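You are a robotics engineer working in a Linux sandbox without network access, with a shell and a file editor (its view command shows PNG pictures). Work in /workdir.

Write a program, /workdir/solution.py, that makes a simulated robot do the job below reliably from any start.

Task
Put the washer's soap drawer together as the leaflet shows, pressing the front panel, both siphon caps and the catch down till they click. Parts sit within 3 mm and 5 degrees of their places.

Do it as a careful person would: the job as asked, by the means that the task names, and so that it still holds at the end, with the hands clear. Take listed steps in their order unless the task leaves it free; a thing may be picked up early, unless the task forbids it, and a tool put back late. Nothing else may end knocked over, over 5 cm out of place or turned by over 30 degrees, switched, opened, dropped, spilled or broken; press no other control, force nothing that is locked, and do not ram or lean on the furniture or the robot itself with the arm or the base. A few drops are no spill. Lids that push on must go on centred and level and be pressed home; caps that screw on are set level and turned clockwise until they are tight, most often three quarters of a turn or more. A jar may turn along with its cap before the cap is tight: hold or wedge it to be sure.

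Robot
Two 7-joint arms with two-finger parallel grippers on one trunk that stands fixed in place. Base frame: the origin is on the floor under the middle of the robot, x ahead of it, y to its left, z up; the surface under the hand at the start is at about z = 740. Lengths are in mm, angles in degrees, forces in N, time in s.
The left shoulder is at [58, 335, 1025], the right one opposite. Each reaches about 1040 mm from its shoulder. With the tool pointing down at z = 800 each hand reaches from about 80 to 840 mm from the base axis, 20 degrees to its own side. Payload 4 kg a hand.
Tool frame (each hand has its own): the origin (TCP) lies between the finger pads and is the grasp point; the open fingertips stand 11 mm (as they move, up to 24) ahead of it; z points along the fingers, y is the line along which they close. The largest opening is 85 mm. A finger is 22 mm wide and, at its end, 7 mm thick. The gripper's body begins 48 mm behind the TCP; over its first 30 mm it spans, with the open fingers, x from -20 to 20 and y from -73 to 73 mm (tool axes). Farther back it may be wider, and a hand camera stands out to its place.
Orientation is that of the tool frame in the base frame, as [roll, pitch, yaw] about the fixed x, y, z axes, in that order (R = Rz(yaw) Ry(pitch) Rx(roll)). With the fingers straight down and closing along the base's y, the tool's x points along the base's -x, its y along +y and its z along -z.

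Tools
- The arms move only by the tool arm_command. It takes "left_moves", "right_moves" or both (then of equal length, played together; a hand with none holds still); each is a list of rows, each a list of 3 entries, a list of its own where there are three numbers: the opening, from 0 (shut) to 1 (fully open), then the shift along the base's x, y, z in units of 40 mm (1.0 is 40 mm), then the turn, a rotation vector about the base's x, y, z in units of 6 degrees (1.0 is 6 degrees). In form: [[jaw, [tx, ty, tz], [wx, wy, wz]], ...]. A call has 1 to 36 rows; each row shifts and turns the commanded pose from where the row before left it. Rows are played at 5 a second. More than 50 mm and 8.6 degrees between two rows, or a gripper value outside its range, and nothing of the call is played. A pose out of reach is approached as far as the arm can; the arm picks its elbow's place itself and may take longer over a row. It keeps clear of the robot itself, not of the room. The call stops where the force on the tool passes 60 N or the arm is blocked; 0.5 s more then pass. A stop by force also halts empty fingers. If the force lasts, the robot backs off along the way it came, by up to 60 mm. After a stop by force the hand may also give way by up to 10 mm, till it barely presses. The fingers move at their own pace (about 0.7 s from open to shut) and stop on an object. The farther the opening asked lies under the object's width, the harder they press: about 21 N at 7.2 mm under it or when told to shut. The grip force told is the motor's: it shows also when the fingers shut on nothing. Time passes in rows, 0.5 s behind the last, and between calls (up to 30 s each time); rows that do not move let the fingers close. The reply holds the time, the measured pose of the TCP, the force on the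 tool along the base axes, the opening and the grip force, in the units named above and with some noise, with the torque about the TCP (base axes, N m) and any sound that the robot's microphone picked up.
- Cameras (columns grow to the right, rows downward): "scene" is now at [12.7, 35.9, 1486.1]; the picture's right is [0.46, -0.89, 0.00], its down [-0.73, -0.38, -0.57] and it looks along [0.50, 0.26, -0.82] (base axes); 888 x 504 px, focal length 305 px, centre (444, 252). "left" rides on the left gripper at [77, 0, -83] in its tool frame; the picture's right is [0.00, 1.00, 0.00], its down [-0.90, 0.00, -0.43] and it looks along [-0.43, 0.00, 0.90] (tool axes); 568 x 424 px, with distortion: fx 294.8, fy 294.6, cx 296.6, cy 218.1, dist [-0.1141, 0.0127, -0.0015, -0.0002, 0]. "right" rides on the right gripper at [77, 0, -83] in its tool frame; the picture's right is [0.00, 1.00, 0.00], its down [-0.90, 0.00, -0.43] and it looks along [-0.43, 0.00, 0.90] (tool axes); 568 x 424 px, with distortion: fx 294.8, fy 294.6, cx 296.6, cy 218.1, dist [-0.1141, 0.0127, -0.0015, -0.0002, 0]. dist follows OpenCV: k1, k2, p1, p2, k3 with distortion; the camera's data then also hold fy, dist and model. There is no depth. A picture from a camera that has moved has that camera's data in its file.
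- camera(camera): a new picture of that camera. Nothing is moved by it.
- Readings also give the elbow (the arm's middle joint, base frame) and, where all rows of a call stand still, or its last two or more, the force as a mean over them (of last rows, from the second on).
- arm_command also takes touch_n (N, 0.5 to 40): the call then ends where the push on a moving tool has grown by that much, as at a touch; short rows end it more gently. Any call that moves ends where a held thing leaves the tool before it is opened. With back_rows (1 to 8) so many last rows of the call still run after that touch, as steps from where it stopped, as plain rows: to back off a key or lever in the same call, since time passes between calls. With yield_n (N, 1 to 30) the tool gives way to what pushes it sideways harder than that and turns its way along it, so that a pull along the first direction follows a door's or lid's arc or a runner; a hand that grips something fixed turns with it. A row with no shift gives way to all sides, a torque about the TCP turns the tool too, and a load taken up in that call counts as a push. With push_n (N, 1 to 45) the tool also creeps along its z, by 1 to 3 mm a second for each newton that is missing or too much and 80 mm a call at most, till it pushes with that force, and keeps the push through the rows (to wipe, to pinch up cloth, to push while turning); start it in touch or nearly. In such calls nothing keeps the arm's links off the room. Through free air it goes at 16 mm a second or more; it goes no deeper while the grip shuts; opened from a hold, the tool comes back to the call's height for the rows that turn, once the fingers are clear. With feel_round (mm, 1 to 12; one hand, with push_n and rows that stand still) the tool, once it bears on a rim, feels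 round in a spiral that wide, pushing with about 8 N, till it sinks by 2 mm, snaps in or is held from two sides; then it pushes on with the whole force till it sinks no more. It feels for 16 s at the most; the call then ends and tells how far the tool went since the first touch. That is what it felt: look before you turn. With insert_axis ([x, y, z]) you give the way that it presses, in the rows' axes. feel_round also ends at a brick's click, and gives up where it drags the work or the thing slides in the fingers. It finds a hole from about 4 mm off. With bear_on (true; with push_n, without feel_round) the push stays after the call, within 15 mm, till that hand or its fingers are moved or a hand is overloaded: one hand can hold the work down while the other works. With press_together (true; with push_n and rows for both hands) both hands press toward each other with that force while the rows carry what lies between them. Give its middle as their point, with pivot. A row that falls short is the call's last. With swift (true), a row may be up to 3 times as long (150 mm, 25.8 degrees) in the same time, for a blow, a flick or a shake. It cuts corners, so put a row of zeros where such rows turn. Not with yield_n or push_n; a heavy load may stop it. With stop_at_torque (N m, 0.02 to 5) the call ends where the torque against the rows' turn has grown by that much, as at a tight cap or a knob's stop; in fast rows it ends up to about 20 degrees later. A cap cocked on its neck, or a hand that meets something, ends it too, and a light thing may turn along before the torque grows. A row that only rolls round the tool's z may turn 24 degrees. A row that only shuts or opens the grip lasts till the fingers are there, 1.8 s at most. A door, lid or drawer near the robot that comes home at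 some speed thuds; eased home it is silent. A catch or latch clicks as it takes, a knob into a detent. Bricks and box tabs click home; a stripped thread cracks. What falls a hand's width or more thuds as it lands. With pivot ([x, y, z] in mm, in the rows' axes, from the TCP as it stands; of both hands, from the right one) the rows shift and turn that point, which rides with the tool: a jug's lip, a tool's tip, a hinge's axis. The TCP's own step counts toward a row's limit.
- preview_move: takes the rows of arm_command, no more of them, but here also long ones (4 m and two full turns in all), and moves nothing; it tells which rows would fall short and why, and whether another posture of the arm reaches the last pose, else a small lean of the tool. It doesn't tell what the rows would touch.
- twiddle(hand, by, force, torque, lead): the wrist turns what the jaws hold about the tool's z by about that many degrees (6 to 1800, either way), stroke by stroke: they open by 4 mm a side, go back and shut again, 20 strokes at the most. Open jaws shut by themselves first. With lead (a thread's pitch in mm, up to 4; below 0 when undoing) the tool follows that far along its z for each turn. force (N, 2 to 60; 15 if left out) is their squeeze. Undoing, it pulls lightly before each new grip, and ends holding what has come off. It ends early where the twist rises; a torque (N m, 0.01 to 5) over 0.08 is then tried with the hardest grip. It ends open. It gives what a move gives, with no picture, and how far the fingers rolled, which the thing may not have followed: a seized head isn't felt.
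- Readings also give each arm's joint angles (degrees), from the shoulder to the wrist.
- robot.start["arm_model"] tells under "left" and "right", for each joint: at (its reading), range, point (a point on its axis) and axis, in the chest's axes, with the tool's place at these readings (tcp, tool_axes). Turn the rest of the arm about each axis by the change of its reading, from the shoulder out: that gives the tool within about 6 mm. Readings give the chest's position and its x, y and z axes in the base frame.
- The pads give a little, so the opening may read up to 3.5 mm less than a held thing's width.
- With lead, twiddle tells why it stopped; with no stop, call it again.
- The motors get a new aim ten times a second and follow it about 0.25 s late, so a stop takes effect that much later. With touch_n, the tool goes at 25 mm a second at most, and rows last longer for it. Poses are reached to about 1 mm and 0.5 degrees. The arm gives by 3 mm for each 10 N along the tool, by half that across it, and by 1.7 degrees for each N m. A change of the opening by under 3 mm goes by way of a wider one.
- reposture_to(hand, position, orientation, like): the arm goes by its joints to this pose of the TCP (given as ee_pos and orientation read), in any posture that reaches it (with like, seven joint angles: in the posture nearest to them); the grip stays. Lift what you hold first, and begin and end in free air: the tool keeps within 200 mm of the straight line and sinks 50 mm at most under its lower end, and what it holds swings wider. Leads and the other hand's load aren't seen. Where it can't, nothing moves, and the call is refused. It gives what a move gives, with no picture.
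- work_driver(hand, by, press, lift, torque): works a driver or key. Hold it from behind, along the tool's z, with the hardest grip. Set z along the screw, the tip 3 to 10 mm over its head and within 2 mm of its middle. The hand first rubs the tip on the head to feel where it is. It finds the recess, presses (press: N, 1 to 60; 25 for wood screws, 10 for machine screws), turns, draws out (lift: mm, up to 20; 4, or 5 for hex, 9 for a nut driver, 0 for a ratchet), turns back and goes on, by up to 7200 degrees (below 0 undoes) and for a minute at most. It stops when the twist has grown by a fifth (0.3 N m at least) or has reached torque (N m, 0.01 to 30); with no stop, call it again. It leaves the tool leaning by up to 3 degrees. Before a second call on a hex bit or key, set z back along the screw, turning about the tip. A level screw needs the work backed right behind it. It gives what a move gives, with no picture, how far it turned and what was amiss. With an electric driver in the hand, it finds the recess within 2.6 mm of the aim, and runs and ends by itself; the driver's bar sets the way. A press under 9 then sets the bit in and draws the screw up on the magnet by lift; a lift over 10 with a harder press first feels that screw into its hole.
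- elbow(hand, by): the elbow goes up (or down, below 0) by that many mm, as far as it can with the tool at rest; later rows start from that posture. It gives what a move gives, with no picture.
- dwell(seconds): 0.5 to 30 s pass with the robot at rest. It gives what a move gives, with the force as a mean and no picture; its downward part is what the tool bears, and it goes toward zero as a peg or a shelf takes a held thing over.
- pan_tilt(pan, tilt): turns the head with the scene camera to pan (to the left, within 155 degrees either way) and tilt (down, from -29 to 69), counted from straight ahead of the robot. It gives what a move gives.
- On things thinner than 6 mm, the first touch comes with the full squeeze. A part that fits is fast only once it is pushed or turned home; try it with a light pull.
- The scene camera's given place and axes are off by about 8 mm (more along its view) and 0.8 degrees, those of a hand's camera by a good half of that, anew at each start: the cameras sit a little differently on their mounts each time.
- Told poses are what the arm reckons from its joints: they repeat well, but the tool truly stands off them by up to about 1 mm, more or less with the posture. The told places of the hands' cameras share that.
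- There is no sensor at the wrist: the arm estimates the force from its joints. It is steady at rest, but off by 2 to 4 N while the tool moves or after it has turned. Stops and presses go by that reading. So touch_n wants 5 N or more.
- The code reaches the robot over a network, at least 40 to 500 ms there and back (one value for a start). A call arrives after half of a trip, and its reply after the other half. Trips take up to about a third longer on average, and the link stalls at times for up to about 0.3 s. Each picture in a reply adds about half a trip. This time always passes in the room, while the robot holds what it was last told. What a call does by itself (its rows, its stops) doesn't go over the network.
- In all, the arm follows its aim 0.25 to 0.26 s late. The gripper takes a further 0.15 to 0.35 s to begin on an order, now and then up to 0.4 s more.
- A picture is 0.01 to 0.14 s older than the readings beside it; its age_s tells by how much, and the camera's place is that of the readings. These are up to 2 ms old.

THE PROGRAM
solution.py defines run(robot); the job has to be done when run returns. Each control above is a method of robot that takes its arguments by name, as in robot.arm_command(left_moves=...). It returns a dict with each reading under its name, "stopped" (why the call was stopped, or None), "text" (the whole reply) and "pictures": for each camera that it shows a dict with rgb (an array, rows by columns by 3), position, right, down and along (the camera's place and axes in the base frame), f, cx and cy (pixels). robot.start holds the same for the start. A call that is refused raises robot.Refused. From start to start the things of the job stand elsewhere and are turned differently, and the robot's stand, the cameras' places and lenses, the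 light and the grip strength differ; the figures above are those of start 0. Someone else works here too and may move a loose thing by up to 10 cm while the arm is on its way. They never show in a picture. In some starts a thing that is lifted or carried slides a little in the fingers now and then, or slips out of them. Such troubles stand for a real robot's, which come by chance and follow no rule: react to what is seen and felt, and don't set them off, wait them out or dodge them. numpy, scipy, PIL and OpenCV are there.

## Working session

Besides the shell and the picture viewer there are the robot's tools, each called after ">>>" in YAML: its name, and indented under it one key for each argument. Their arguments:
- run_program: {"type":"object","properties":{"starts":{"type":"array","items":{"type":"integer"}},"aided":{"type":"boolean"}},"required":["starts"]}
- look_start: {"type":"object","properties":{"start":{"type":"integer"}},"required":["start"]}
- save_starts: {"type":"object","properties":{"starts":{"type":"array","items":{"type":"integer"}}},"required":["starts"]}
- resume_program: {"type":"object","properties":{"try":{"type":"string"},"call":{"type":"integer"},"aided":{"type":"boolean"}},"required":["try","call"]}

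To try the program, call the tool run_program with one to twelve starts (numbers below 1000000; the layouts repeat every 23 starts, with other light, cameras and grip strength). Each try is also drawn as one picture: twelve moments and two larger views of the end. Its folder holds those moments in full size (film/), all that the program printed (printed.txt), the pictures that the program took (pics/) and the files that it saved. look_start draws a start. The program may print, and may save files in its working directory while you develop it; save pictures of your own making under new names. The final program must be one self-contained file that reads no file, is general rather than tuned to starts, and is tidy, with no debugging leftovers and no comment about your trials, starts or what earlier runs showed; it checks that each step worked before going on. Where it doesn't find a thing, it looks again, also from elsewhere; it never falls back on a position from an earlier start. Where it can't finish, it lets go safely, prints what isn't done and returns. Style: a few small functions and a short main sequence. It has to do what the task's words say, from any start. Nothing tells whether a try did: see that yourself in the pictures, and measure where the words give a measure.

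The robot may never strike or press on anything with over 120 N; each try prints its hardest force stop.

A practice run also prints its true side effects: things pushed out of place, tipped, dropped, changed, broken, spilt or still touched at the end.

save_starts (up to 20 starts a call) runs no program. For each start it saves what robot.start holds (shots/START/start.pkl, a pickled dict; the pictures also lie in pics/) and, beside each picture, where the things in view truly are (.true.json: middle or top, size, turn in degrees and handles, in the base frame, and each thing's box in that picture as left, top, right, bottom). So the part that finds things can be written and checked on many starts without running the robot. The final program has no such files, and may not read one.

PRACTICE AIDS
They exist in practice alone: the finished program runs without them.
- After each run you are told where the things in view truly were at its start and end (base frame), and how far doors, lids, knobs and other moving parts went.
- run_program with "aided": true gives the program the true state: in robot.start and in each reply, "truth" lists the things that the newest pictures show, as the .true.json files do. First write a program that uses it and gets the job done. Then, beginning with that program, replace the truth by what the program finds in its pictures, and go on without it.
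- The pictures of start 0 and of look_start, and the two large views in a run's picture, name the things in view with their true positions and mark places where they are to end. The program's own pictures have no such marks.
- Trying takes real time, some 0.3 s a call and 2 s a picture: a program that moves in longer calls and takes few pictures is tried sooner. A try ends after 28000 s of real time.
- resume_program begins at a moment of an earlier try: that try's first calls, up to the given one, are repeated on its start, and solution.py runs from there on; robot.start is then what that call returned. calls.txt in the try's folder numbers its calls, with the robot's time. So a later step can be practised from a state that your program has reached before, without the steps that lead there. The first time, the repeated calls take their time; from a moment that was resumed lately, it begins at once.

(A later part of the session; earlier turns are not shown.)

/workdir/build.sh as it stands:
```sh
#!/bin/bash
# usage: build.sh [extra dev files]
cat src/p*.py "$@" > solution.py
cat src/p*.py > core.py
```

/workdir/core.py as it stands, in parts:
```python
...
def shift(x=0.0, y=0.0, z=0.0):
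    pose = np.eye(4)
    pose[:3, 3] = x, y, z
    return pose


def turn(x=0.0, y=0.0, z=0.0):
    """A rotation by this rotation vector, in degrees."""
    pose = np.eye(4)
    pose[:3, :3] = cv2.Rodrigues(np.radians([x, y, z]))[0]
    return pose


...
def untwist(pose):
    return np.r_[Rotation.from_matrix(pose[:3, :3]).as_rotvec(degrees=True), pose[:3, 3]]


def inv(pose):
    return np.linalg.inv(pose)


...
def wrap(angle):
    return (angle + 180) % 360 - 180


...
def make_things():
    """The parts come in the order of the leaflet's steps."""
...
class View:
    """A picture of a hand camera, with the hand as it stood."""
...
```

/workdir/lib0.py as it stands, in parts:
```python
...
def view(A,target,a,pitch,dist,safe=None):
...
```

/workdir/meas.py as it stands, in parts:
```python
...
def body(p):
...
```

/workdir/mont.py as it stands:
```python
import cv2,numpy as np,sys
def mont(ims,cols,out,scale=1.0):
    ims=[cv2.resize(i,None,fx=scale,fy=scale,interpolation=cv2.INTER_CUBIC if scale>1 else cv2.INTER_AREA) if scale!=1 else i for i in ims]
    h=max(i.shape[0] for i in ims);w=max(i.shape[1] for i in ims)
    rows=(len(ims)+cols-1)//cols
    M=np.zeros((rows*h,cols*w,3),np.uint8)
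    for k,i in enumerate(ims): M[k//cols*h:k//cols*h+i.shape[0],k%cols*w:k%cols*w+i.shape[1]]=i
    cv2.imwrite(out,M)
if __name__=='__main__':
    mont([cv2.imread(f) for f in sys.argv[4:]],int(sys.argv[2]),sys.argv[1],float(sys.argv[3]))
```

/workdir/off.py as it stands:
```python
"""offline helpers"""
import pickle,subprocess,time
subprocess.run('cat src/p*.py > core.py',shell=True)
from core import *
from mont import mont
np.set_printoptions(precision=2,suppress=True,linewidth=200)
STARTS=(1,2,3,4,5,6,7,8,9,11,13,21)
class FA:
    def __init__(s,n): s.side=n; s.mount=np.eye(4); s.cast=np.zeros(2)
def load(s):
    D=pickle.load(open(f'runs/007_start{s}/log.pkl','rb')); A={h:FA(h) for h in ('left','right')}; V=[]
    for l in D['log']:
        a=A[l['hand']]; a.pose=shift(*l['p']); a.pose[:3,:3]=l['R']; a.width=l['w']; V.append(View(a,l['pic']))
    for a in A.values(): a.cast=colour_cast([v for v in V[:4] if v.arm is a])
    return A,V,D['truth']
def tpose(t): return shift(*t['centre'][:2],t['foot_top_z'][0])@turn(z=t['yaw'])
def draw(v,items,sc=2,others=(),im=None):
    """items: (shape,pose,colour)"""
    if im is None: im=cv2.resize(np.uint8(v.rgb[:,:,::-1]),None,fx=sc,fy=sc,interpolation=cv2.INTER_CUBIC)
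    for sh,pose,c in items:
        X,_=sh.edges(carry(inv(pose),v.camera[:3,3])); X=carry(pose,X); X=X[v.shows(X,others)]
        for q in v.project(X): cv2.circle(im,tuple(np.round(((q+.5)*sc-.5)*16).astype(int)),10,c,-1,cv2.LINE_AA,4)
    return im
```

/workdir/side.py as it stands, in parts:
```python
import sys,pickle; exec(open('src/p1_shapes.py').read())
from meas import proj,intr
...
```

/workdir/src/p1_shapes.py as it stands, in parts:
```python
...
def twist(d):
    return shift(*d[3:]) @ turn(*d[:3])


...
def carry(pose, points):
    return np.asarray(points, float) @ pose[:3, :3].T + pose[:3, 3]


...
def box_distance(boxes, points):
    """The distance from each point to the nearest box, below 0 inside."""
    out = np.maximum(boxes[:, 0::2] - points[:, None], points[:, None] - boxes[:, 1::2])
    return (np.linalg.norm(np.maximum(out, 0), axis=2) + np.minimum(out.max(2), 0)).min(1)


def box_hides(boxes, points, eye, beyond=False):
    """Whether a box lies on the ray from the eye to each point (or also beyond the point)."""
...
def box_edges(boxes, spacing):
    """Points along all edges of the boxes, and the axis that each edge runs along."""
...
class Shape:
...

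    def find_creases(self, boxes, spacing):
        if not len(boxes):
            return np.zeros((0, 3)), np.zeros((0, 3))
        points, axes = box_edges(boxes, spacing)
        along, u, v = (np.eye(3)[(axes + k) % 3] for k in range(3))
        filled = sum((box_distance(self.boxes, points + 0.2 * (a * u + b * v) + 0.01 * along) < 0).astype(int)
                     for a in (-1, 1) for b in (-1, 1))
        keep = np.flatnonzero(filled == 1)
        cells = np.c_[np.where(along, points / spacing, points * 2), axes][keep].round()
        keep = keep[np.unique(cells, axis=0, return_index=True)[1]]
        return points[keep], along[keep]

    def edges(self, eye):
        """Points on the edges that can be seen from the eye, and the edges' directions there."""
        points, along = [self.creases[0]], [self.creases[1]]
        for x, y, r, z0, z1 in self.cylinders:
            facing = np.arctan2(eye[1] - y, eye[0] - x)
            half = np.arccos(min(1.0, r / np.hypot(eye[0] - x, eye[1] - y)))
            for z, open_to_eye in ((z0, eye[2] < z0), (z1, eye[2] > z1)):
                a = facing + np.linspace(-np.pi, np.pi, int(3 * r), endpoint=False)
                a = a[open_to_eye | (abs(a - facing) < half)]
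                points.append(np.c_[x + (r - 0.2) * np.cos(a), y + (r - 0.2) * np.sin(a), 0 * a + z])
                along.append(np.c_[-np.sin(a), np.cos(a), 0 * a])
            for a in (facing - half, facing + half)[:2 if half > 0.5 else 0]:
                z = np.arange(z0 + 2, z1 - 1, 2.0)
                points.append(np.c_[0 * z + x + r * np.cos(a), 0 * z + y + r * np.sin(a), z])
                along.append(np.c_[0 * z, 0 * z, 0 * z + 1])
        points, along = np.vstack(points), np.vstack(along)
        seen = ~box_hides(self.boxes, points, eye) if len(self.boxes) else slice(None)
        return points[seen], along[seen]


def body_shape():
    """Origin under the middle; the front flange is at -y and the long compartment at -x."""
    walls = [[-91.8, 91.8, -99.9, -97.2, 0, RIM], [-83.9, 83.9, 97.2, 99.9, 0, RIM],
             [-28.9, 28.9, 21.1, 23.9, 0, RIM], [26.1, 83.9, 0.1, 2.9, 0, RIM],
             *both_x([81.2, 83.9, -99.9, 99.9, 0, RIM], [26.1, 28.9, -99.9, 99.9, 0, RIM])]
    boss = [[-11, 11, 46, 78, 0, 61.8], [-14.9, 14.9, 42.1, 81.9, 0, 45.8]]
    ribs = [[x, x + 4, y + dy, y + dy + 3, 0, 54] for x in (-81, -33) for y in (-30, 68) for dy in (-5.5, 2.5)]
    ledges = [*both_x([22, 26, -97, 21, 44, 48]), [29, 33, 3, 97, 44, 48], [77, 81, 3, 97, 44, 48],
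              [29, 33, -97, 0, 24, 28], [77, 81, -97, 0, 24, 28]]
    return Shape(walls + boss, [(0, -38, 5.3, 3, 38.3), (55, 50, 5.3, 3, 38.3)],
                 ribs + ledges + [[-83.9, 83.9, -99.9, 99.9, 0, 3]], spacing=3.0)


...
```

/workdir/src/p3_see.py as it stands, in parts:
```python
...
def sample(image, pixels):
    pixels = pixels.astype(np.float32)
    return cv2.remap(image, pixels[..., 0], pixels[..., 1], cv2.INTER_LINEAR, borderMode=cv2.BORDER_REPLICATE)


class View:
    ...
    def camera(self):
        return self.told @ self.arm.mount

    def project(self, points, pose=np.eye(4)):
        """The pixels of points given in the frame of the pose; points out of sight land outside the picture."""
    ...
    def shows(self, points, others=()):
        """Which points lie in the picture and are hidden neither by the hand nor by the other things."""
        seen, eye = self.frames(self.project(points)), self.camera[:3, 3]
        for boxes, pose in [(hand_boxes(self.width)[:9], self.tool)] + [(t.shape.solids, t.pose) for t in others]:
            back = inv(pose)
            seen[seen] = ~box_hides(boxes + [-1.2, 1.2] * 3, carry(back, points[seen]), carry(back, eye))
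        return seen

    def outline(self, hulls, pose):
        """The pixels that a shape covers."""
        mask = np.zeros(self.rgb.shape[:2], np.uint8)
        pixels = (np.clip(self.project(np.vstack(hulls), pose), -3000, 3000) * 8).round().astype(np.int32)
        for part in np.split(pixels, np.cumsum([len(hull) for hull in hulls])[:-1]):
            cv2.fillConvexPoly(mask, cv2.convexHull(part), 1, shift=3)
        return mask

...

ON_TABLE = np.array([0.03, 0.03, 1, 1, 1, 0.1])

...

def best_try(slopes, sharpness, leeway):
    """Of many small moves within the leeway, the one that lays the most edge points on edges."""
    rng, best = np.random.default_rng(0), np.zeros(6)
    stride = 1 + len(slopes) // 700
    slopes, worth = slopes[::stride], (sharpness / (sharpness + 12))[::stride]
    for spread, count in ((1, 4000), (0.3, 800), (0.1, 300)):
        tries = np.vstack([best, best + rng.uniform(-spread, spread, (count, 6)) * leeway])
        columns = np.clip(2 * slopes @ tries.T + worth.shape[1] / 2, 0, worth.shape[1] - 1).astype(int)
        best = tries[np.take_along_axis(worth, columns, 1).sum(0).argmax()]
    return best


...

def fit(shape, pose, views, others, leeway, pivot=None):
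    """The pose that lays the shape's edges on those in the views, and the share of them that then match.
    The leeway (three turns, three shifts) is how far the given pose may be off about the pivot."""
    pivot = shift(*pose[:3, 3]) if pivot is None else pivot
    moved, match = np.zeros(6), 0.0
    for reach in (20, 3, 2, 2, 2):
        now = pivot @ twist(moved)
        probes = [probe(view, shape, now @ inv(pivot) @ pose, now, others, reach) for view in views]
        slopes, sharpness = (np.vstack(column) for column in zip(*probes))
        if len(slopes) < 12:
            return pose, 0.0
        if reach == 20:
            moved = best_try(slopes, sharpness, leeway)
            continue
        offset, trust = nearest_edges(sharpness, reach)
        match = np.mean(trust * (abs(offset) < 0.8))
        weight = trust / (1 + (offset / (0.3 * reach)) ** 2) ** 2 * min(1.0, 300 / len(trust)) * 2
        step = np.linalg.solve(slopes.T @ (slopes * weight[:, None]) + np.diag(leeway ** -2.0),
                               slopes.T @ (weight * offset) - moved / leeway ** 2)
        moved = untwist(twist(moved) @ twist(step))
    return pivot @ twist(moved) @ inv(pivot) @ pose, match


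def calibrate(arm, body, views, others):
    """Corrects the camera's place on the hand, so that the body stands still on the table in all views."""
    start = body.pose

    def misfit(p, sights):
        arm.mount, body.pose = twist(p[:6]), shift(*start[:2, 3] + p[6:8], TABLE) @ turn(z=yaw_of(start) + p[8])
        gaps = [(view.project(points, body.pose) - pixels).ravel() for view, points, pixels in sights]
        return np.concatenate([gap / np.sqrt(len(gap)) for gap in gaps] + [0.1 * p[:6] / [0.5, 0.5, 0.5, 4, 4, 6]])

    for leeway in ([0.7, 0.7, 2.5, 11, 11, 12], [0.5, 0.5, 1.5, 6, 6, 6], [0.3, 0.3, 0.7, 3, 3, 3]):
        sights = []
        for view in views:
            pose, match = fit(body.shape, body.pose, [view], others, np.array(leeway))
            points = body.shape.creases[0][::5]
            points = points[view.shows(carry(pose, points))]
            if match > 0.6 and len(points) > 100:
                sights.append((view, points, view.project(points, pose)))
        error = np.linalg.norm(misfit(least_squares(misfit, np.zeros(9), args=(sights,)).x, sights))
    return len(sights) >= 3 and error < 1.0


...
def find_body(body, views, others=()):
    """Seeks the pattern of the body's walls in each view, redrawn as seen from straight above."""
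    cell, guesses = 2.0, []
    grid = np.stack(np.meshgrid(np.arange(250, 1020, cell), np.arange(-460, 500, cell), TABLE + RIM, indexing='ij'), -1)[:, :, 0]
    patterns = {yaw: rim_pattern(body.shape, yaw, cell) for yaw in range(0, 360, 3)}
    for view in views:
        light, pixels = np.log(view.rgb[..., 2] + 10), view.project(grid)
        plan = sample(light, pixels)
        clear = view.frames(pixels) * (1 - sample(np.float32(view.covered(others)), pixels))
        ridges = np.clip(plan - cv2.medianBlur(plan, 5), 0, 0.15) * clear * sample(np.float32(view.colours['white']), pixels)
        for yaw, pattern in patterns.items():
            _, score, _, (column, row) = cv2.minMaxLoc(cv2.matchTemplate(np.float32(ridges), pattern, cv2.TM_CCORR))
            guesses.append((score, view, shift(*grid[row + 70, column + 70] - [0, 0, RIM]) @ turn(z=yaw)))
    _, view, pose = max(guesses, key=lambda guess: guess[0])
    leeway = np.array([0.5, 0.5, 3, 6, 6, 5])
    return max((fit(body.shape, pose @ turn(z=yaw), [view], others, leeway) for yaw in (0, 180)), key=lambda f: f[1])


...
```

View /workdir/v/a.png

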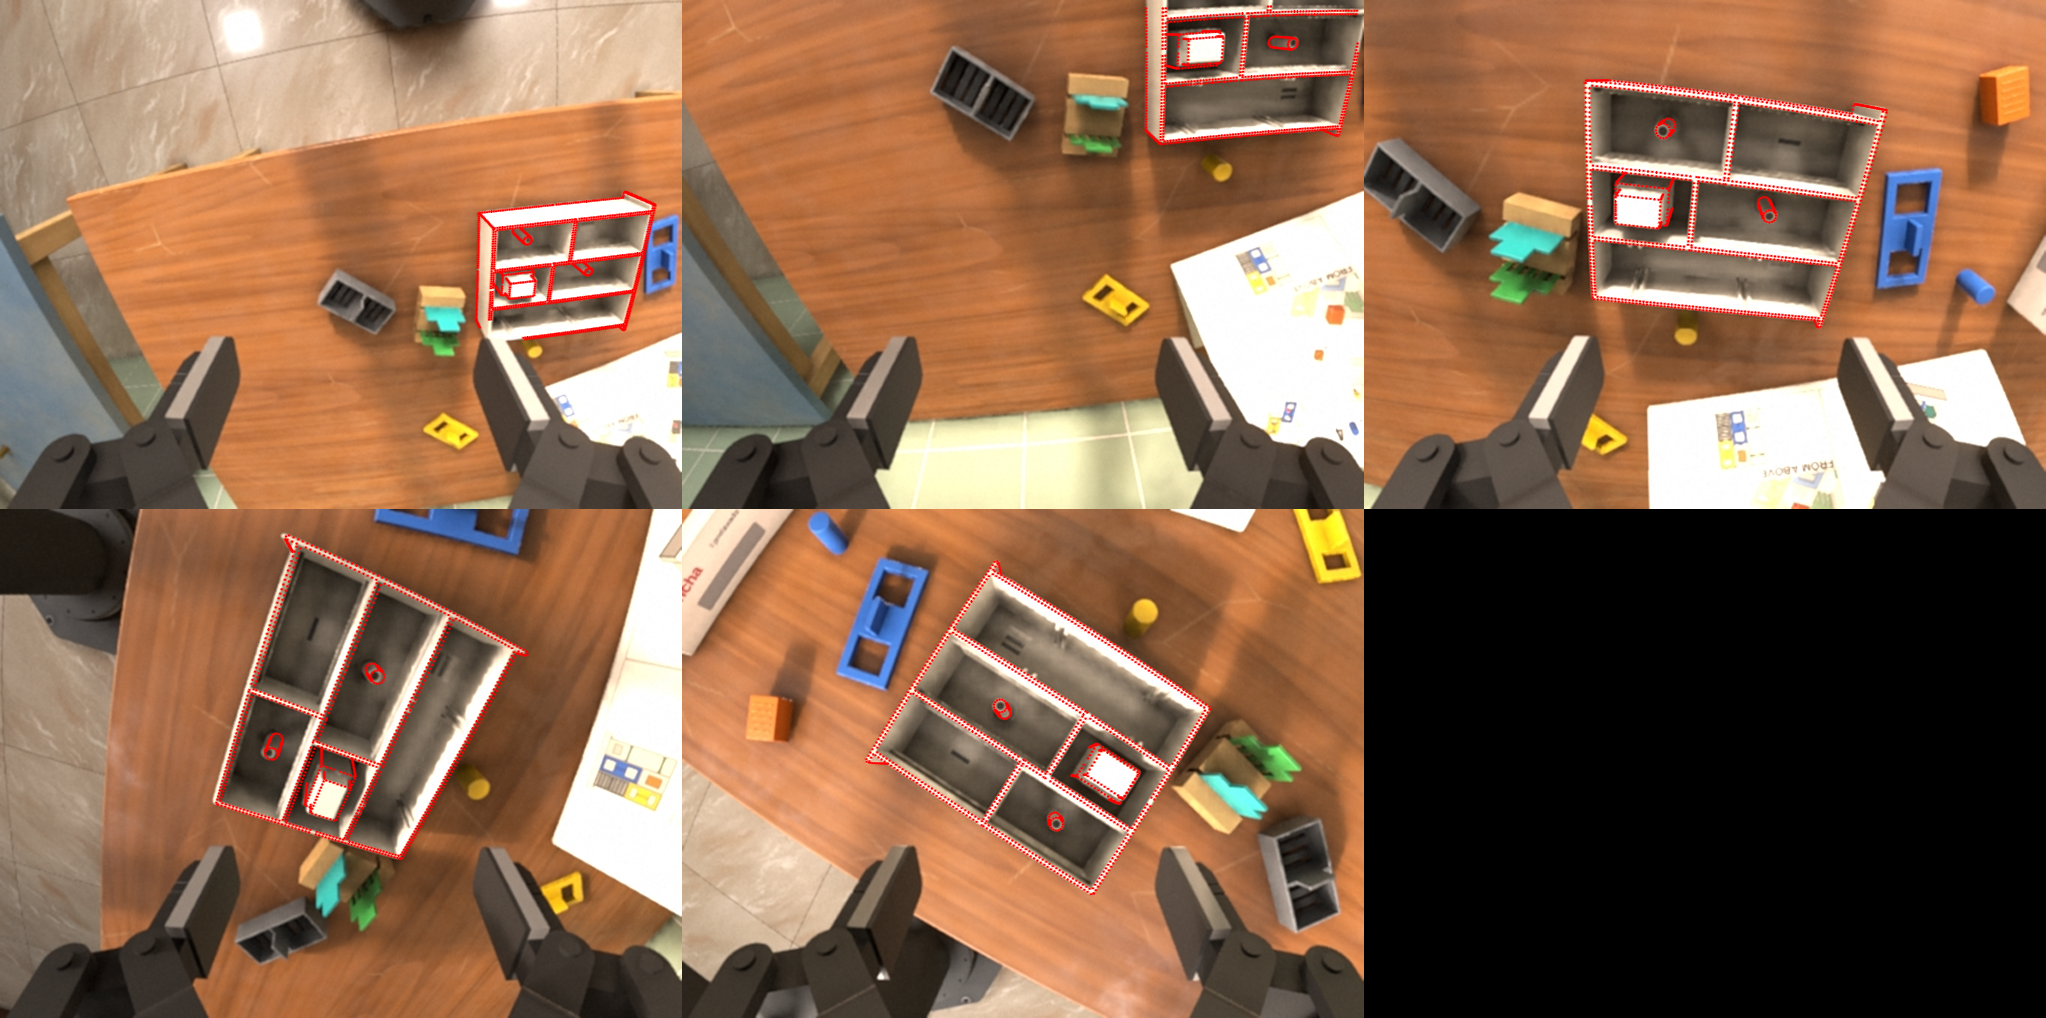

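```bash
cd /workdir && sed -i 's/if match > 0.6 and len(points) > 100/if match > 0.4 and len(points) > 100/' src/p3_see.py && cat > t4.py <<'E'
from off import *
import sys
R=[]
for s in STARTS:
    if s==8: continue
    A,V,T=load(s); body,parts,holder,leaf=make_things()
    body.pose,m=find_body(body,V[:2])
    for a in A.values():
        vs=[v for v in V if v.arm is a]; ok=calibrate(a,body,vs,[]); o=''
        for v in vs:
            p,m=fit(body.shape,body.pose,[v],[],np.array([0.1, 0.1, 1, 2, 2, 1])); d=untwist(inv(body.pose@shift(z=56))@p@shift(z=56)); o+=f' {m:.2f}{d[2:].round(1)}'
            if v in vs[2:]: R.append(d)
        print(s,a.side[0],ok,o)
print(np.std(R,0))
E
python3 t4.py
```

```text
1 l True  0.88[-0.  -0.1  0.2 -0.4] 0.91[-0.  -0.3  0.1 -0.4] 0.98[ 0.  0. -0. -0.] 0.95[-0.   0.  -0.   0.3] 0.97[ 0.  -0.1 -0.   0.1]
1 r True  0.86[ 0.  -0.2 -0.4 -0.3] 0.95[-0.  -0.1  0.  -0.1] 0.95[ 0.  -0.2  0.  -0.3] 0.97[-0.   0.  -0.2  0.2] 0.95[-0.   0.1  0.1  0.2]
2 l True  0.83[-0.   0.   0.2  0.1] 0.93[ 0.   0.   0.1 -0.1] 0.96[ 0.  -0.   0.  -0.2] 0.93[-0.   0.   0.   0.2] 0.94[-0.  -0.1 -0.   0. ]
2 r True  0.91[-0.   0.1  0.1 -0.2] 0.96[ 0.   0.3 -0.   0. ] 0.96[ 0.  -0.  -0.1 -0.2] 0.90[-0.   0.2  0.   0.1] 0.95[ 0.  -0.1  0.1  0.1]
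3 l True  0.89[-0.   0.   0.1  0.2] 0.93[ 0.1 -0.1 -0.1 -0.2] 0.95[-0.   0.  -0.   0.1] 0.93[-0.  -0.   0.  -0.1] 0.94[-0.   0.1  0.   0. ]
3 r True  0.93[-0.  -0.   0.1  0. ] 0.94[-0.   0.2 -0.2 -0.5] 0.95[ 0.   0.1 -0.1 -0. ] 0.95[0.  0.  0.2 0.1] 0.99[-0.  -0.  -0.   0.2]
4 l True  0.82[-0.  -0.2  0.1 -0.2] 0.93[ 0.1  0.   0.1 -0.3] 0.91[ 0.  -0.  -0.1 -0.3] 0.93[-0. -0.  0.  0.] 0.91[-0.1  0.  -0.   0.2]
4 r True  0.75[ 0.3  0.2 -0.1  0.1] 0.87[ 0.  -0.4 -0.3 -0.4] 0.69[-0.2 -0.2  0.  -0.4] 0.77[ 0.1 -0.  -0.2  0. ] 0.82[0.  0.1 0.1 0.2]
5 l True  0.80[-0.   0.2  0.2 -0.2] 0.89[ 0.   0.2  0.1 -0.6] 0.90[ 0.  -0.  -0.1 -0. ] 0.92[ 0.  -0.2  0.  -0.2] 0.92[-0.1  0.   0.   0.2]
5 r True  0.80[ 0.1 -0.1  0.3 -0.2] 0.92[-0.  -0.5  0.1 -0.8] 0.85[ 0.  -0.   0.  -0.1] 0.91[-0.  -0.1 -0.1  0.3] 0.94[-0.  -0.  -0.1  0.1]
6 l True  0.71[-0.1 -0.3 -0.  -0. ] 0.73[-0.  -0.   0.4 -0.5] 0.79[ 0.  -0.   0.1 -0.4] 0.81[ 0.   0.1  0.1 -0.2] 0.85[ 0.  -0.2  0.2 -0.4]
6 r False  0.48[ 0.1 -0.4 -0.8  0.5] 0.58[ 0.1 -0.8  0.3  0.5] 0.53[ 0.  -1.9  0.8  0.3] 0.65[ 0.  -1.4  0.1  0.2] 0.65[ 0.   0.5 -0.6  0.4]
7 l True  0.73[-0.1  0.3  0.2 -0.4] 0.86[-0.   0.1  0.3 -0.3] 0.92[ 0.  -0.  -0.1 -0.1] 0.92[ 0.  -0.1  0.1  0. ] 0.95[-0.   0.  -0.1  0.2]
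7 r True  0.65[-0.1 -0.2 -1.   0.9] 0.47[ 0.2 -0.3  0.2  0.3] 0.72[-0.  -0.1  0.3 -0.1] 0.79[ 0.1 -0.1 -0.3 -0.2] 0.87[ 0.1  0.2  0.  -0. ]
9 l True  0.82[-0.1  0.2  0.5 -0.7] 0.96[-0.   0.7  0.1 -1.2] 0.86[ 0.   0.   0.2 -0.2] 0.92[-0.   0.1 -0.1  0.1] 0.93[ 0.  -0.1  0.   0. ]
9 r True  0.87[ 0.  -0.2  0.1 -0.3] 0.96[ 0.  -0.3  0.3 -0.4] 0.94[-0. -0.  0.  0.] 0.96[ 0.   0.  -0.1 -0. ] 0.98[-0.  -0.   0.   0.1]
11 l True  0.90[ 0.  -0.   0.  -0.2] 0.00[ 0. -0.  0.  0.] 0.93[ 0.  -0.1  0.   0. ] 0.91[-0.   0.1  0.  -0. ] 0.91[ 0.  -0.  -0.1  0.1]
11 r True  0.93[-0.  -0.2 -0.3 -0.5] 0.00[ 0. -0.  0. -0.] 0.94[ 0.  -0.  -0.1 -0. ] 0.92[-0.   0.1  0.2 -0.3] 0.92[-0.  -0.1  0.   0.3]
13 l True  0.62[-0.  -0.1  0.1  0.3] 0.73[ 0.1  0.2 -0.1 -0.2] 0.78[-0.   0.1  0.  -0.1] 0.78[0.  0.2 0.1 0. ] 0.82[-0.  -0.1 -0.2 -0.2]
13 r True  0.68[ 0.   0.  -0.7  0.5] 0.74[ 0.1 -0.1 -0.3  0.4] 0.75[-0.   0.1  0.2 -0. ] 0.75[ 0.  -0.2 -0.   0. ] 0.83[ 0. -0. -0.  0.]
21 l True  0.73[ 0.1  0.1  0.1 -0.1] 0.91[ 0.  -0.  -0.3 -0.4] 0.87[-0.   0.  -0.1  0. ] 0.92[-0.   0.   0.1 -0.2] 0.94[-0.   0.1  0.   0.1]
21 r True  0.80[-0.   0.1 -0.1  0.1] 0.93[-0.   0.   0.1 -0.3] 0.92[-0.  -0.1  0.2 -0.3] 0.93[-0.   0.  -0.4  0.1] 0.93[0.  0.1 0.2 0.3]
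[0.03 0.04 0.04 0.31 0.17 0.18]
```

```bash
cd /workdir && python3 - <<'E'
s=open('src/p1_shapes.py').read()
a=s.index("    def find_creases"); b=s.index("def body_shape")
s=s[:a]+'''    def find_creases(self, boxes, spacing):
        """Points on the outer edges of the boxes, and the normals of the two faces that meet there."""
        if not len(boxes):
            return np.zeros((3, 0, 3))
        points, axes = box_edges(boxes, spacing)
        along, u, v = (np.eye(3)[(axes + k) % 3] for k in range(3))
        quarters = np.array(list(itertools.product((-1, 1), repeat=2)))
        filled = np.transpose([box_distance(self.boxes, points + 0.2 * (a * u + b * v) + 0.01 * along) < 0
                               for a, b in quarters])
        keep = np.flatnonzero(filled.sum(1) == 1)
        cells = np.c_[np.where(along, points / spacing, points * 2), axes][keep].round()
        outward = -quarters[filled.argmax(1)]
        creases = np.array([points, u * outward[:, :1], v * outward[:, 1:]])
        return creases[:, keep[np.unique(cells, axis=0, return_index=True)[1]]]

    def edges(self, eye):
        """Points on the edges seen from the eye, the edges' directions, and the way into the shape where
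        an edge hides what lies behind it (zero where both of its faces show)."""
        creases = [self.creases]
        for x, y, r, z0, z1 in self.cylinders:
            angles = np.linspace(-np.pi, np.pi, int(3 * r), endpoint=False)
            radial = np.c_[np.cos(angles), np.sin(angles), 0 * angles]
            creases += [np.array([(r - 0.2) * radial + [x, y, z], radial, 0 * radial + [0, 0, up]])
                        for z, up in ((z0, -1), (z1, 1))]
            facing = np.arctan2(eye[1] - y, eye[0] - x)
            half = np.arccos(min(1.0, r / np.hypot(eye[0] - x, eye[1] - y)))
            for a in (facing - half, facing + half)[:2 if half > 0.5 else 0]:
                point, *faces = [np.array([np.cos(a + d), np.sin(a + d), 0]) for d in (0, -np.pi / 4, np.pi / 4)]
                creases += [np.array([r * point + [x, y, z], *faces])[:, None] for z in np.arange(z0 + 2, z1 - 1, 2)]
        points, first, second = np.concatenate(creases, 1)
        showing = sum(((eye - points) * face).sum(1) > 0 for face in (first, second))
        seen = (showing > 0) & ~box_hides(self.boxes, points, eye)
        return points[seen], np.cross(first, second)[seen], (-(first + second) * (showing == 1)[:, None])[seen]


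'''+s[b:]
open('src/p1_shapes.py','w').write(s)
s=open('src/p3_see.py').read()
a=s.index("ON_TABLE = "); b=s.index("def best_try")
s=s[:a]+'''STANDS_OUT = {'white': (0.3, 0.5, 0.9), 'yellow': (0.2, 0.8, -1), 'blue': (-0.8, -0.2, 1), 'orange': (1.2, -0.6, -0.6),
              'green': (-0.9, 1.4, -0.5), 'teal': (-1, 0.5, 0.5)}


def probe(view, thing, pose, pivot, others, reach):
    """For each edge point in sight: how its pixel moves across the edge with each of the six ways to move
    about the pivot, how sharply the picture changes there, in half pixels from -reach to reach, and whether
    the point lies on an outline."""
    points, along, inward = thing.shape.edges(carry(inv(pose), view.camera[:3, 3]))
    pixels = view.project(points, pose)
    tangent, inward = (view.project(points + 0.5 * way, pose) - pixels for way in (along, inward))
    length = np.linalg.norm(tangent, axis=1)
    keep = view.shows(carry(pose, points), others) & (length > 0.15)
    if not keep.any():
        return np.zeros((0, 6)), np.zeros((0, 4 * reach + 1)), np.zeros(0, bool)
    points, pixels, tangent = carry(inv(pivot) @ pose, points[keep]), pixels[keep], tangent[keep] / length[keep, None]
    normal = tangent[:, ::-1] * [-1, 1]
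    slopes = [((view.project(points, pivot @ twist(0.01 * e)) - pixels) * normal).sum(1) / 0.01 for e in np.eye(6)]
    across = pixels[:, None] + np.arange(-reach - 0.5, reach + 0.6, 0.5)[:, None] * normal[:, None]
    profile = sum(sample(view.rgb, across + k * tangent[:, None]) for k in (-1, 0, 1)) / 3
    change, side = profile[:, 2:] - profile[:, :-2], np.sign((inward[keep] * normal).sum(1))[:, None]
    if thing.colour not in STANDS_OUT:
        return np.transpose(slopes), np.linalg.norm(change, axis=2) * np.where(side, 1.0, 0.5), side[:, 0] != 0
    change = change @ STANDS_OUT[thing.colour]
    return np.transpose(slopes), np.where(side, np.maximum(change * side, 0), 0.4 * abs(change)), side[:, 0] != 0


'''+s[b:]
s=s.replace("def fit(shape, pose, views, others, leeway, pivot=None):","def fit(thing, pose, views, others, leeway, pivot=None):")
s=s.replace("lays the shape's edges on those in the views, and the share of them that then match","lays the thing's edges on those in the views, and the share of its outlines that then match")
s=s.replace("probe(view, shape, now","probe(view, thing, now")
s=s.replace("slopes, sharpness = (np.vstack(column) for column in zip(*probes))\n        if len(slopes) < 12:","slopes, sharpness, outline = (np.concatenate(column) for column in zip(*probes))\n        if outline.sum() < 12:")
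s=s.replace("moved = best_try(slopes, sharpness, leeway)","moved = best_try(slopes, sharpness / (sharpness + 15) * np.where(outline, 1, 0.5)[:, None], leeway)")
s=s.replace("def best_try(slopes, sharpness, leeway):","def best_try(slopes, worth, leeway):").replace("slopes[::stride], (sharpness / (sharpness + 12))[::stride]","slopes[::stride], worth[::stride]")
s=s.replace("match = np.mean(trust * (abs(offset) < 0.8))","match = np.mean((trust * (abs(offset) < 0.8))[outline])")
s=s.replace("weight = trust / (1 + (offset / (0.3 * reach)) ** 2) ** 2 * min(1.0, 300 / len(trust)) * 2","weight = trust * np.where(outline, 2, 0.7) / (1 + (offset / (0.3 * reach)) ** 2) ** 2 * min(1, 300 / len(trust))")
s=s.replace("fit(body.shape,","fit(body,")
s=s.replace("    pivot = shift(*pose[:3, 3]) if pivot is None else pivot\n    moved, match = np.zeros(6), 0.0","    pivot = shift(*carry(pose, thing.shape.middle)) if pivot is None else pivot\n    leeway, moved, match = np.array(leeway, float), np.zeros(6), 0.0")
s=s.replace("others, np.array(leeway))","others, leeway)").replace("leeway = np.array([0.5, 0.5, 3, 6, 6, 5])","leeway = [0.5, 0.5, 3, 6, 6, 5]")
open('src/p3_see.py','w').write(s)
E
sed -i 's/fit(body.shape,/fit(body,/' t4.py; sed -i 's/X,_=sh.edges/X,_,_=sh.edges/' off.py; python3 t4.py
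```

```text
1 l True  0.97[-0.   0.   0.2 -0.3] 0.97[-0.  -0.2  0.1 -0.2] 0.97[ 0.   0.1 -0.   0. ] 0.96[-0.   0.  -0.   0.2] 0.97[ 0.  -0.1  0.   0.1]
1 r True  0.92[ 0.1 -0.1 -0.3 -0.2] 0.92[-0.  -0.1  0.  -0.1] 0.91[ 0.  -0.2  0.  -0.3] 0.96[-0.   0.  -0.2  0.1] 0.96[-0.   0.1  0.1  0.2]
2 l True  0.93[-0.  -0.2  0.   0.4] 0.97[-0.  -0.   0.2  0.3] 0.95[ 0.  -0.  -0.  -0.2] 0.93[-0.   0.   0.   0.2] 0.94[-0. -0. -0. -0.]
2 r True  0.92[ 0.   0.1  0.1 -0.1] 0.93[ 0.   0.2  0.  -0.1] 0.93[ 0.  -0.  -0.1 -0.2] 0.92[-0.   0.2  0.   0.1] 0.97[ 0.  -0.1  0.1  0. ]
3 l True  0.95[ 0.  -0.2  0.2  0. ] 0.92[ 0.1 -0.2 -0.2 -0.1] 0.96[ 0.   0.1 -0.   0.1] 0.89[-0.  -0.   0.  -0.1] 0.96[-0.   0.1  0.   0.1]
3 r True  0.96[-0.   0.1  0.  -0.1] 0.96[-0.   0.2 -0.2 -0.5] 0.94[ 0.   0.1 -0.1 -0. ] 0.95[0.  0.  0.2 0.1] 0.98[-0.  -0.1 -0.   0.2]
4 l True  0.99[ 0.  -0.2  0.  -0.1] 0.97[ 0.1  0.   0.1 -0.3] 0.96[ 0.  -0.  -0.  -0.3] 0.94[-0. -0.  0.  0.] 0.97[-0.1  0.  -0.   0.2]
4 r True  0.87[0.2 0.3 0.2 0.2] 0.98[ 0.  -0.5  0.2 -0.5] 0.92[-0.  -0.1 -0.  -0.3] 0.95[-0.  -0.  -0.1  0.1] 0.93[0.  0.  0.  0.2]
5 l True  0.85[ 0.   0.2  0.2 -0.2] 0.88[-0.   0.2  0.2 -0.6] 0.91[ 0.  -0.  -0.1 -0. ] 0.95[ 0.1 -0.2  0.  -0.1] 0.93[-0.1  0.  -0.   0.1]
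5 r True  0.93[-0.  -0.2  0.2 -0.2] 0.92[-0.  -0.5  0.1 -0.7] 0.88[ 0.  0.  0. -0.] 0.91[-0.  -0.1 -0.   0.3] 0.96[-0.  -0.  -0.1  0.1]
6 l True  0.90[-0.  -0.1  0.2 -0.2] 0.86[-0.1 -0.1  0.4 -0.6] 0.93[ 0.  -0.   0.  -0.1] 0.92[ 0.   0.1 -0.   0.2] 0.96[-0.  -0.1  0.  -0. ]
6 r True  0.83[ 0.  -0.1 -0.2  0. ] 0.85[-0.1  0.1  0.2  0.4] 0.89[-0.  -0.2  0.  -0.3] 0.95[-0.   0.   0.1 -0.2] 0.88[ 0.  -0.1  0.   0.2]
7 l True  0.85[-0.1  0.3  0.1 -0.5] 0.91[-0.1  0.1  0.3 -0.2] 0.91[ 0.  -0.  -0.1 -0.1] 0.98[ 0.  -0.1  0.   0.1] 0.96[ 0.   0.1 -0.   0.2]
7 r True  0.94[-0.1  0.1 -0.7  0.6] 0.92[ 0.  -0.3  0.5 -0.4] 0.86[-0.  -0.1 -0.  -0. ] 0.86[ 0.1 -0.  -0.3 -0. ] 0.93[0.  0.2 0.1 0.3]
9 l True  0.97[ 0.   0.5  0.4 -0.5] 0.95[-0.1  0.7  0.2 -1. ] 0.90[ 0.   0.   0.1 -0.2] 0.94[-0.   0.1 -0.1  0.2] 0.93[ 0.  -0.1  0.   0. ]
9 r True  0.95[-0.  -0.2  0.1 -0.3] 0.94[ 0.  -0.2  0.2 -0.4] 0.93[-0.  0.  0.  0.] 0.95[-0.   0.  -0.1 -0. ] 0.97[-0.   0.   0.   0.1]
11 l True  0.93[ 0.   0.  -0.1  0. ] 0.00[0. 0. 0. 0.] 0.93[ 0.  -0.1  0.  -0. ] 0.90[-0.   0.1  0.  -0. ] 0.94[ 0.  -0.  -0.1  0.1]
11 r True  0.93[ 0.  -0.2 -0.3 -0.4] 0.00[ 0.  0. -0.  0.] 0.93[ 0.  -0.  -0.1 -0.1] 0.94[-0.   0.1  0.2 -0.2] 0.92[-0.  -0.1  0.   0.3]
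13 l True  0.94[ 0.  -0.3 -0.   0.2] 0.88[ 0.   0.3 -0.3 -0.5] 0.85[-0.  -0.2  0.1  0. ] 0.92[0.  0.2 0.1 0.2] 0.94[ 0.  -0.  -0.1 -0. ]
13 r True  0.91[-0.1 -0.4 -0.3  0.6] 0.83[ 0.1 -0.1 -0.8  1. ] 0.88[-0.   0.   0.1 -0. ] 0.92[-0.  -0.2 -0.   0.1] 0.94[ 0.   0.1 -0.1  0.3]
21 l True  0.89[-0.   0.  -0.2 -0.1] 0.85[ 0.1  0.  -0.2 -0.2] 0.91[-0.   0.  -0.1  0. ] 0.95[-0.  -0.1  0.1 -0.1] 0.97[ 0.   0.1 -0.   0.1]
21 r True  0.98[-0.  -0.  -0.1  0.2] 0.93[-0.  -0.1 -0.  -0. ] 0.91[-0.  -0.1  0.2 -0.3] 0.94[ 0.   0.1 -0.3  0.1] 0.95[0.  0.1 0.2 0.2]
[0.03 0.03 0.03 0.09 0.1  0.15]
```

```bash
cd /workdir && sed -i 's/if match > 0.4 and len(points) > 100/if match > 0.7 and len(points) > 100/' src/p3_see.py
cat > src/p4_arms.py <<'E'


# ---------------------------------------------------------------- the arms

DOWN = np.diag([-1.0, 1.0, -1.0, 1.0])
ELBOW_UP = [-10, 22, -35, 83, 12, 80, 120]


class Trouble(Exception):
    """A step did not work out."""


def tool_pose(point, yaw, tilt=0.0):
    """Fingers down; at yaw 0 the camera is on the robot's side, and a tilt above 0 lifts it."""
    return shift(*point) @ turn(z=yaw) @ turn(y=tilt) @ DOWN


def between(start, goal, count, spin=0.0):
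    """Even steps from one pose to another, which turn by the spin about the vertical on the way."""
    rest = untwist(inv(start) @ turn(z=-spin) @ goal)[:3]
    poses = [turn(z=spin * t) @ start @ turn(*rest * t) for t in np.arange(1, count + 1) / count]
    for pose, point in zip(poses, np.linspace(start[:3, 3], goal[:3, 3], count + 1)[1:]):
        pose[:3, 3] = point
    return poses


class Arm:
    def __init__(self, robot, side):
        self.robot, self.side, self.sign = robot, side, 1 if side == 'left' else -1
        self.shoulder = np.add(robot.start['chest position'], robot.start['arm_model'][side]['point'][1])
        self.mount, self.cast = np.eye(4), np.zeros(2)
        self.note(robot.start)
        self.opening = min(self.width, 85.0)

    def note(self, reply):
        self.pose = shift(*reply[f'{self.side}_ee_pos'])
        self.pose[:3, :3] = Rotation.from_euler('xyz', reply[f'{self.side}_orientation'], degrees=True).as_matrix()
        self.width = max(0.0, reply[f'{self.side}_gripper_width'])
        self.force = np.array(reply[f'{self.side}_contact_force'], float)
        return reply

    def look(self):
        return View(self, self.note(self.robot.camera(camera=self.side))['pictures'][self.side])

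    def wrist(self, tool):
        """With the elbow up: how far the arm is stretched, the wrist's bend, and its roll from mid-range."""
        along, stretch = tool[:3, 2], carry(tool, [0, 0, -309]) - self.shoulder
        length = np.linalg.norm(stretch)
        ahead = stretch / length
        up = np.cross(ahead, np.cross([0, 0.3 * self.sign, 1], ahead))
        cosine = np.clip((length ** 2 + 314 ** 2 - 421 ** 2) / (2 * 314 * length), -1, 1)
        forearm = ahead * cosine - up / np.linalg.norm(up) * np.sqrt(1 - cosine ** 2)
        x, y, z = forearm @ tool[:3, :3]
        return length, np.degrees(np.arccos(z)), wrap(np.degrees(np.arctan2(y, x)))

    def reaches(self, tool):
        length, bend, roll = self.wrist(tool)
        return 300 < length < 722 and 20 < bend < 108 and abs(roll) < 160

    def follow(self, poses, **options):
        """Plays the poses as rows, from where the tool stands."""
        rows = []
        for last, pose in zip([self.pose] + poses, poses):
            rows.append([self.opening / 85, ((pose - last)[:3, 3] / 40).tolist(), (untwist(pose @ inv(last))[:3] / 6).tolist()])
        for first in range(0, len(rows), 36):
            reply = self.note(self.robot.arm_command(**{f'{self.side}_moves': rows[first:first + 36]}, **options))
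            if reply['stopped']:
                break
        return reply

    def steps(self, start, goal, stride=40.0, spin=0.0):
        apart = untwist(inv(start) @ turn(z=-spin) @ goal)[:3]
        count = max(np.linalg.norm((goal - start)[:3, 3]) / stride, (np.linalg.norm(apart) + abs(spin)) / 8, 1)
        return between(start, goal, int(np.ceil(count)), spin)

    def move(self, goal, stride=40.0, **options):
        return self.follow(self.steps(self.pose, goal, stride) + [goal], **options)

    def grip(self, opening):
        self.opening = float(np.clip(opening, 0, 85))
        return self.follow([self.pose] * 2)
E
cat > t5.py <<'E'
from off import *
import re,glob
class R: start=pickle.load(open('shots/0/start.pkl','rb'))
for s in (1,3,5,9):
    D=pickle.load(open(f'runs/007_start{s}/log.pkl','rb'))
    for l in D['log']:
        a=Arm(R,l['hand']); P=shift(*l['p']); P[:3,:3]=l['R']; w=a.wrist(P); q=l['q']
        print(s,l['hand'][0],np.array(w).round(0),np.round(q),round(w[1]-q[5]),round(wrap(w[2]-q[6])),round(wrap(w[2]+q[6])))
E
python3 t5.py
```

```text
1 l [ 564.   86. -143.] [-23.  21. -50.  80.  16.  86. 144.] 0 73 1
1 r [563.  86. 144.] [-18.  19. -42.  80.  12.  85. 147.] 1 -4 -69
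1 l [ 709.   97. -154.] [  1.  49. -39.  31.  34.  98. 150.] -1 55 -4
1 r [707.  96. 154.] [  2.  48. -33.  32.  29.  97. 152.] -1 2 -55
1 l [ 704.   90. -149.] [  9.  58. -38.  35.  32.  91. 144.] -1 67 -5
1 l [682.  81. -73.] [  9.  52. -28.  45.  23.  82.  70.] 0 -143 -3
1 l [519.  37.  22.] [ 12.  30. -10.  92.   9.  34.  -6.] 3 29 16
1 r [703.  76. 150.] [ 25.  59. -37.  36.  33.  78. 144.] -2 6 -66
1 r [712.  80.  76.] [ 29.  59. -25.  30.  23.  80.  73.] 0 3 149
1 r [614.  46. -13.] [ 29.  43. -11.  68.  11.  45.  -7.] 2 -6 -20
3 l [ 563.   86. -144.] [-31.  28. -69.  80.  26.  89. 135.] -3 82 -9
3 r [562.  86. 143.] [-15.  18. -36.  81.  11.  85. 149.] 1 -6 -68
3 l [ 711.   97. -155.] [ -1.  52. -52.  30.  45. 101. 148.] -3 58 -7
3 r [707.  96. 154.] [  2.  48. -30.  32.  26.  96. 153.] -1 1 -53
3 l [ 704.   94. -150.] [ 16.  61. -52.  34.  43.  98. 140.] -4 70 -9
3 l [650.  75. -72.] [ 10.  50. -44.  56.  34.  79.  62.] -4 -134 -10
3 l [491.  35.  24.] [ 11.  28. -23.  98.  22.  33. -18.] 2 41 6
3 r [704.  90. 150.] [ 24.  58. -34.  35.  29.  91. 145.] -1 5 -64
3 r [680.  80.  73.] [ 25.  51. -22.  46.  18.  80.  72.] 0 1 146
3 r [516.  35. -20.] [30. 29. -4. 93.  3. 33. -2.] 3 -18 -23
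5 l [ 563.   86. -143.] [-29.  24. -61.  80.  21.  88. 139.] -2 78 -5
5 r [562.  86. 143.] [ -3.  15. -18.  81.   5.  84. 154.] 2 -11 -62
5 l [ 709.   97. -154.] [ -1.  50. -47.  31.  40.  99. 148.] -3 57 -6
5 r [708.  96. 154.] [  6.  46. -15.  32.  14.  95. 156.] 1 -2 -50
5 l [ 689.   86. -149.] [  6.  57. -47.  42.  38.  90. 140.] -4 71 -9
5 l [666.  78. -72.] [  7.  51. -36.  51.  28.  80.  66.] -2 -138 -6
5 l [504.  36.  24.] [  8.  29. -17.  95.  16.  33. -13.] 3 37 11
5 r [687.  72. 149.] [ 28.  54. -22.  43.  20.  72. 147.] 0 2 -64
5 r [696.  76.  75.] [ 32.  54. -10.  39.   8.  74.  77.] 1 -2 152
5 r [598.  44. -13.] [40. 40.  8. 73. -8. 42.  6.] 2 -19 -7
9 l [ 564.   86. -143.] [-16.  18. -39.  80.  11.  85. 148.] 1 69 5
9 r [562.  86. 143.] [-33.  31. -75.  80.  30.  91. 131.] -5 12 -86
9 l [ 708.   96. -154.] [  2.  48. -31.  32.  27.  96. 152.] 0 54 -2
9 r [707.  96. 154.] [ -2.  52. -57.  32.  49. 101. 146.] -5 8 -60
9 l [ 686.   77. -149.] [ 20.  55. -35.  44.  31.  78. 142.] -2 69 -6
9 l [694.  79. -74.] [ 24.  54. -22.  40.  19.  79.  73.] 0 -147 -2
9 l [565.  41.  16.] [28. 36. -6. 81.  4. 38. -3.] 2 18 13
9 r [708.  91. 150.] [ 13.  62. -56.  32.  48.  95. 141.] -5 9 -70
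9 r [686.  82.  74.] [ 11.  57. -48.  42.  40.  86.  65.] -4 9 139
9 r [526.  38. -21.] [  4.  34. -32.  90.  32.  39. -24.] -1 3 -45
```

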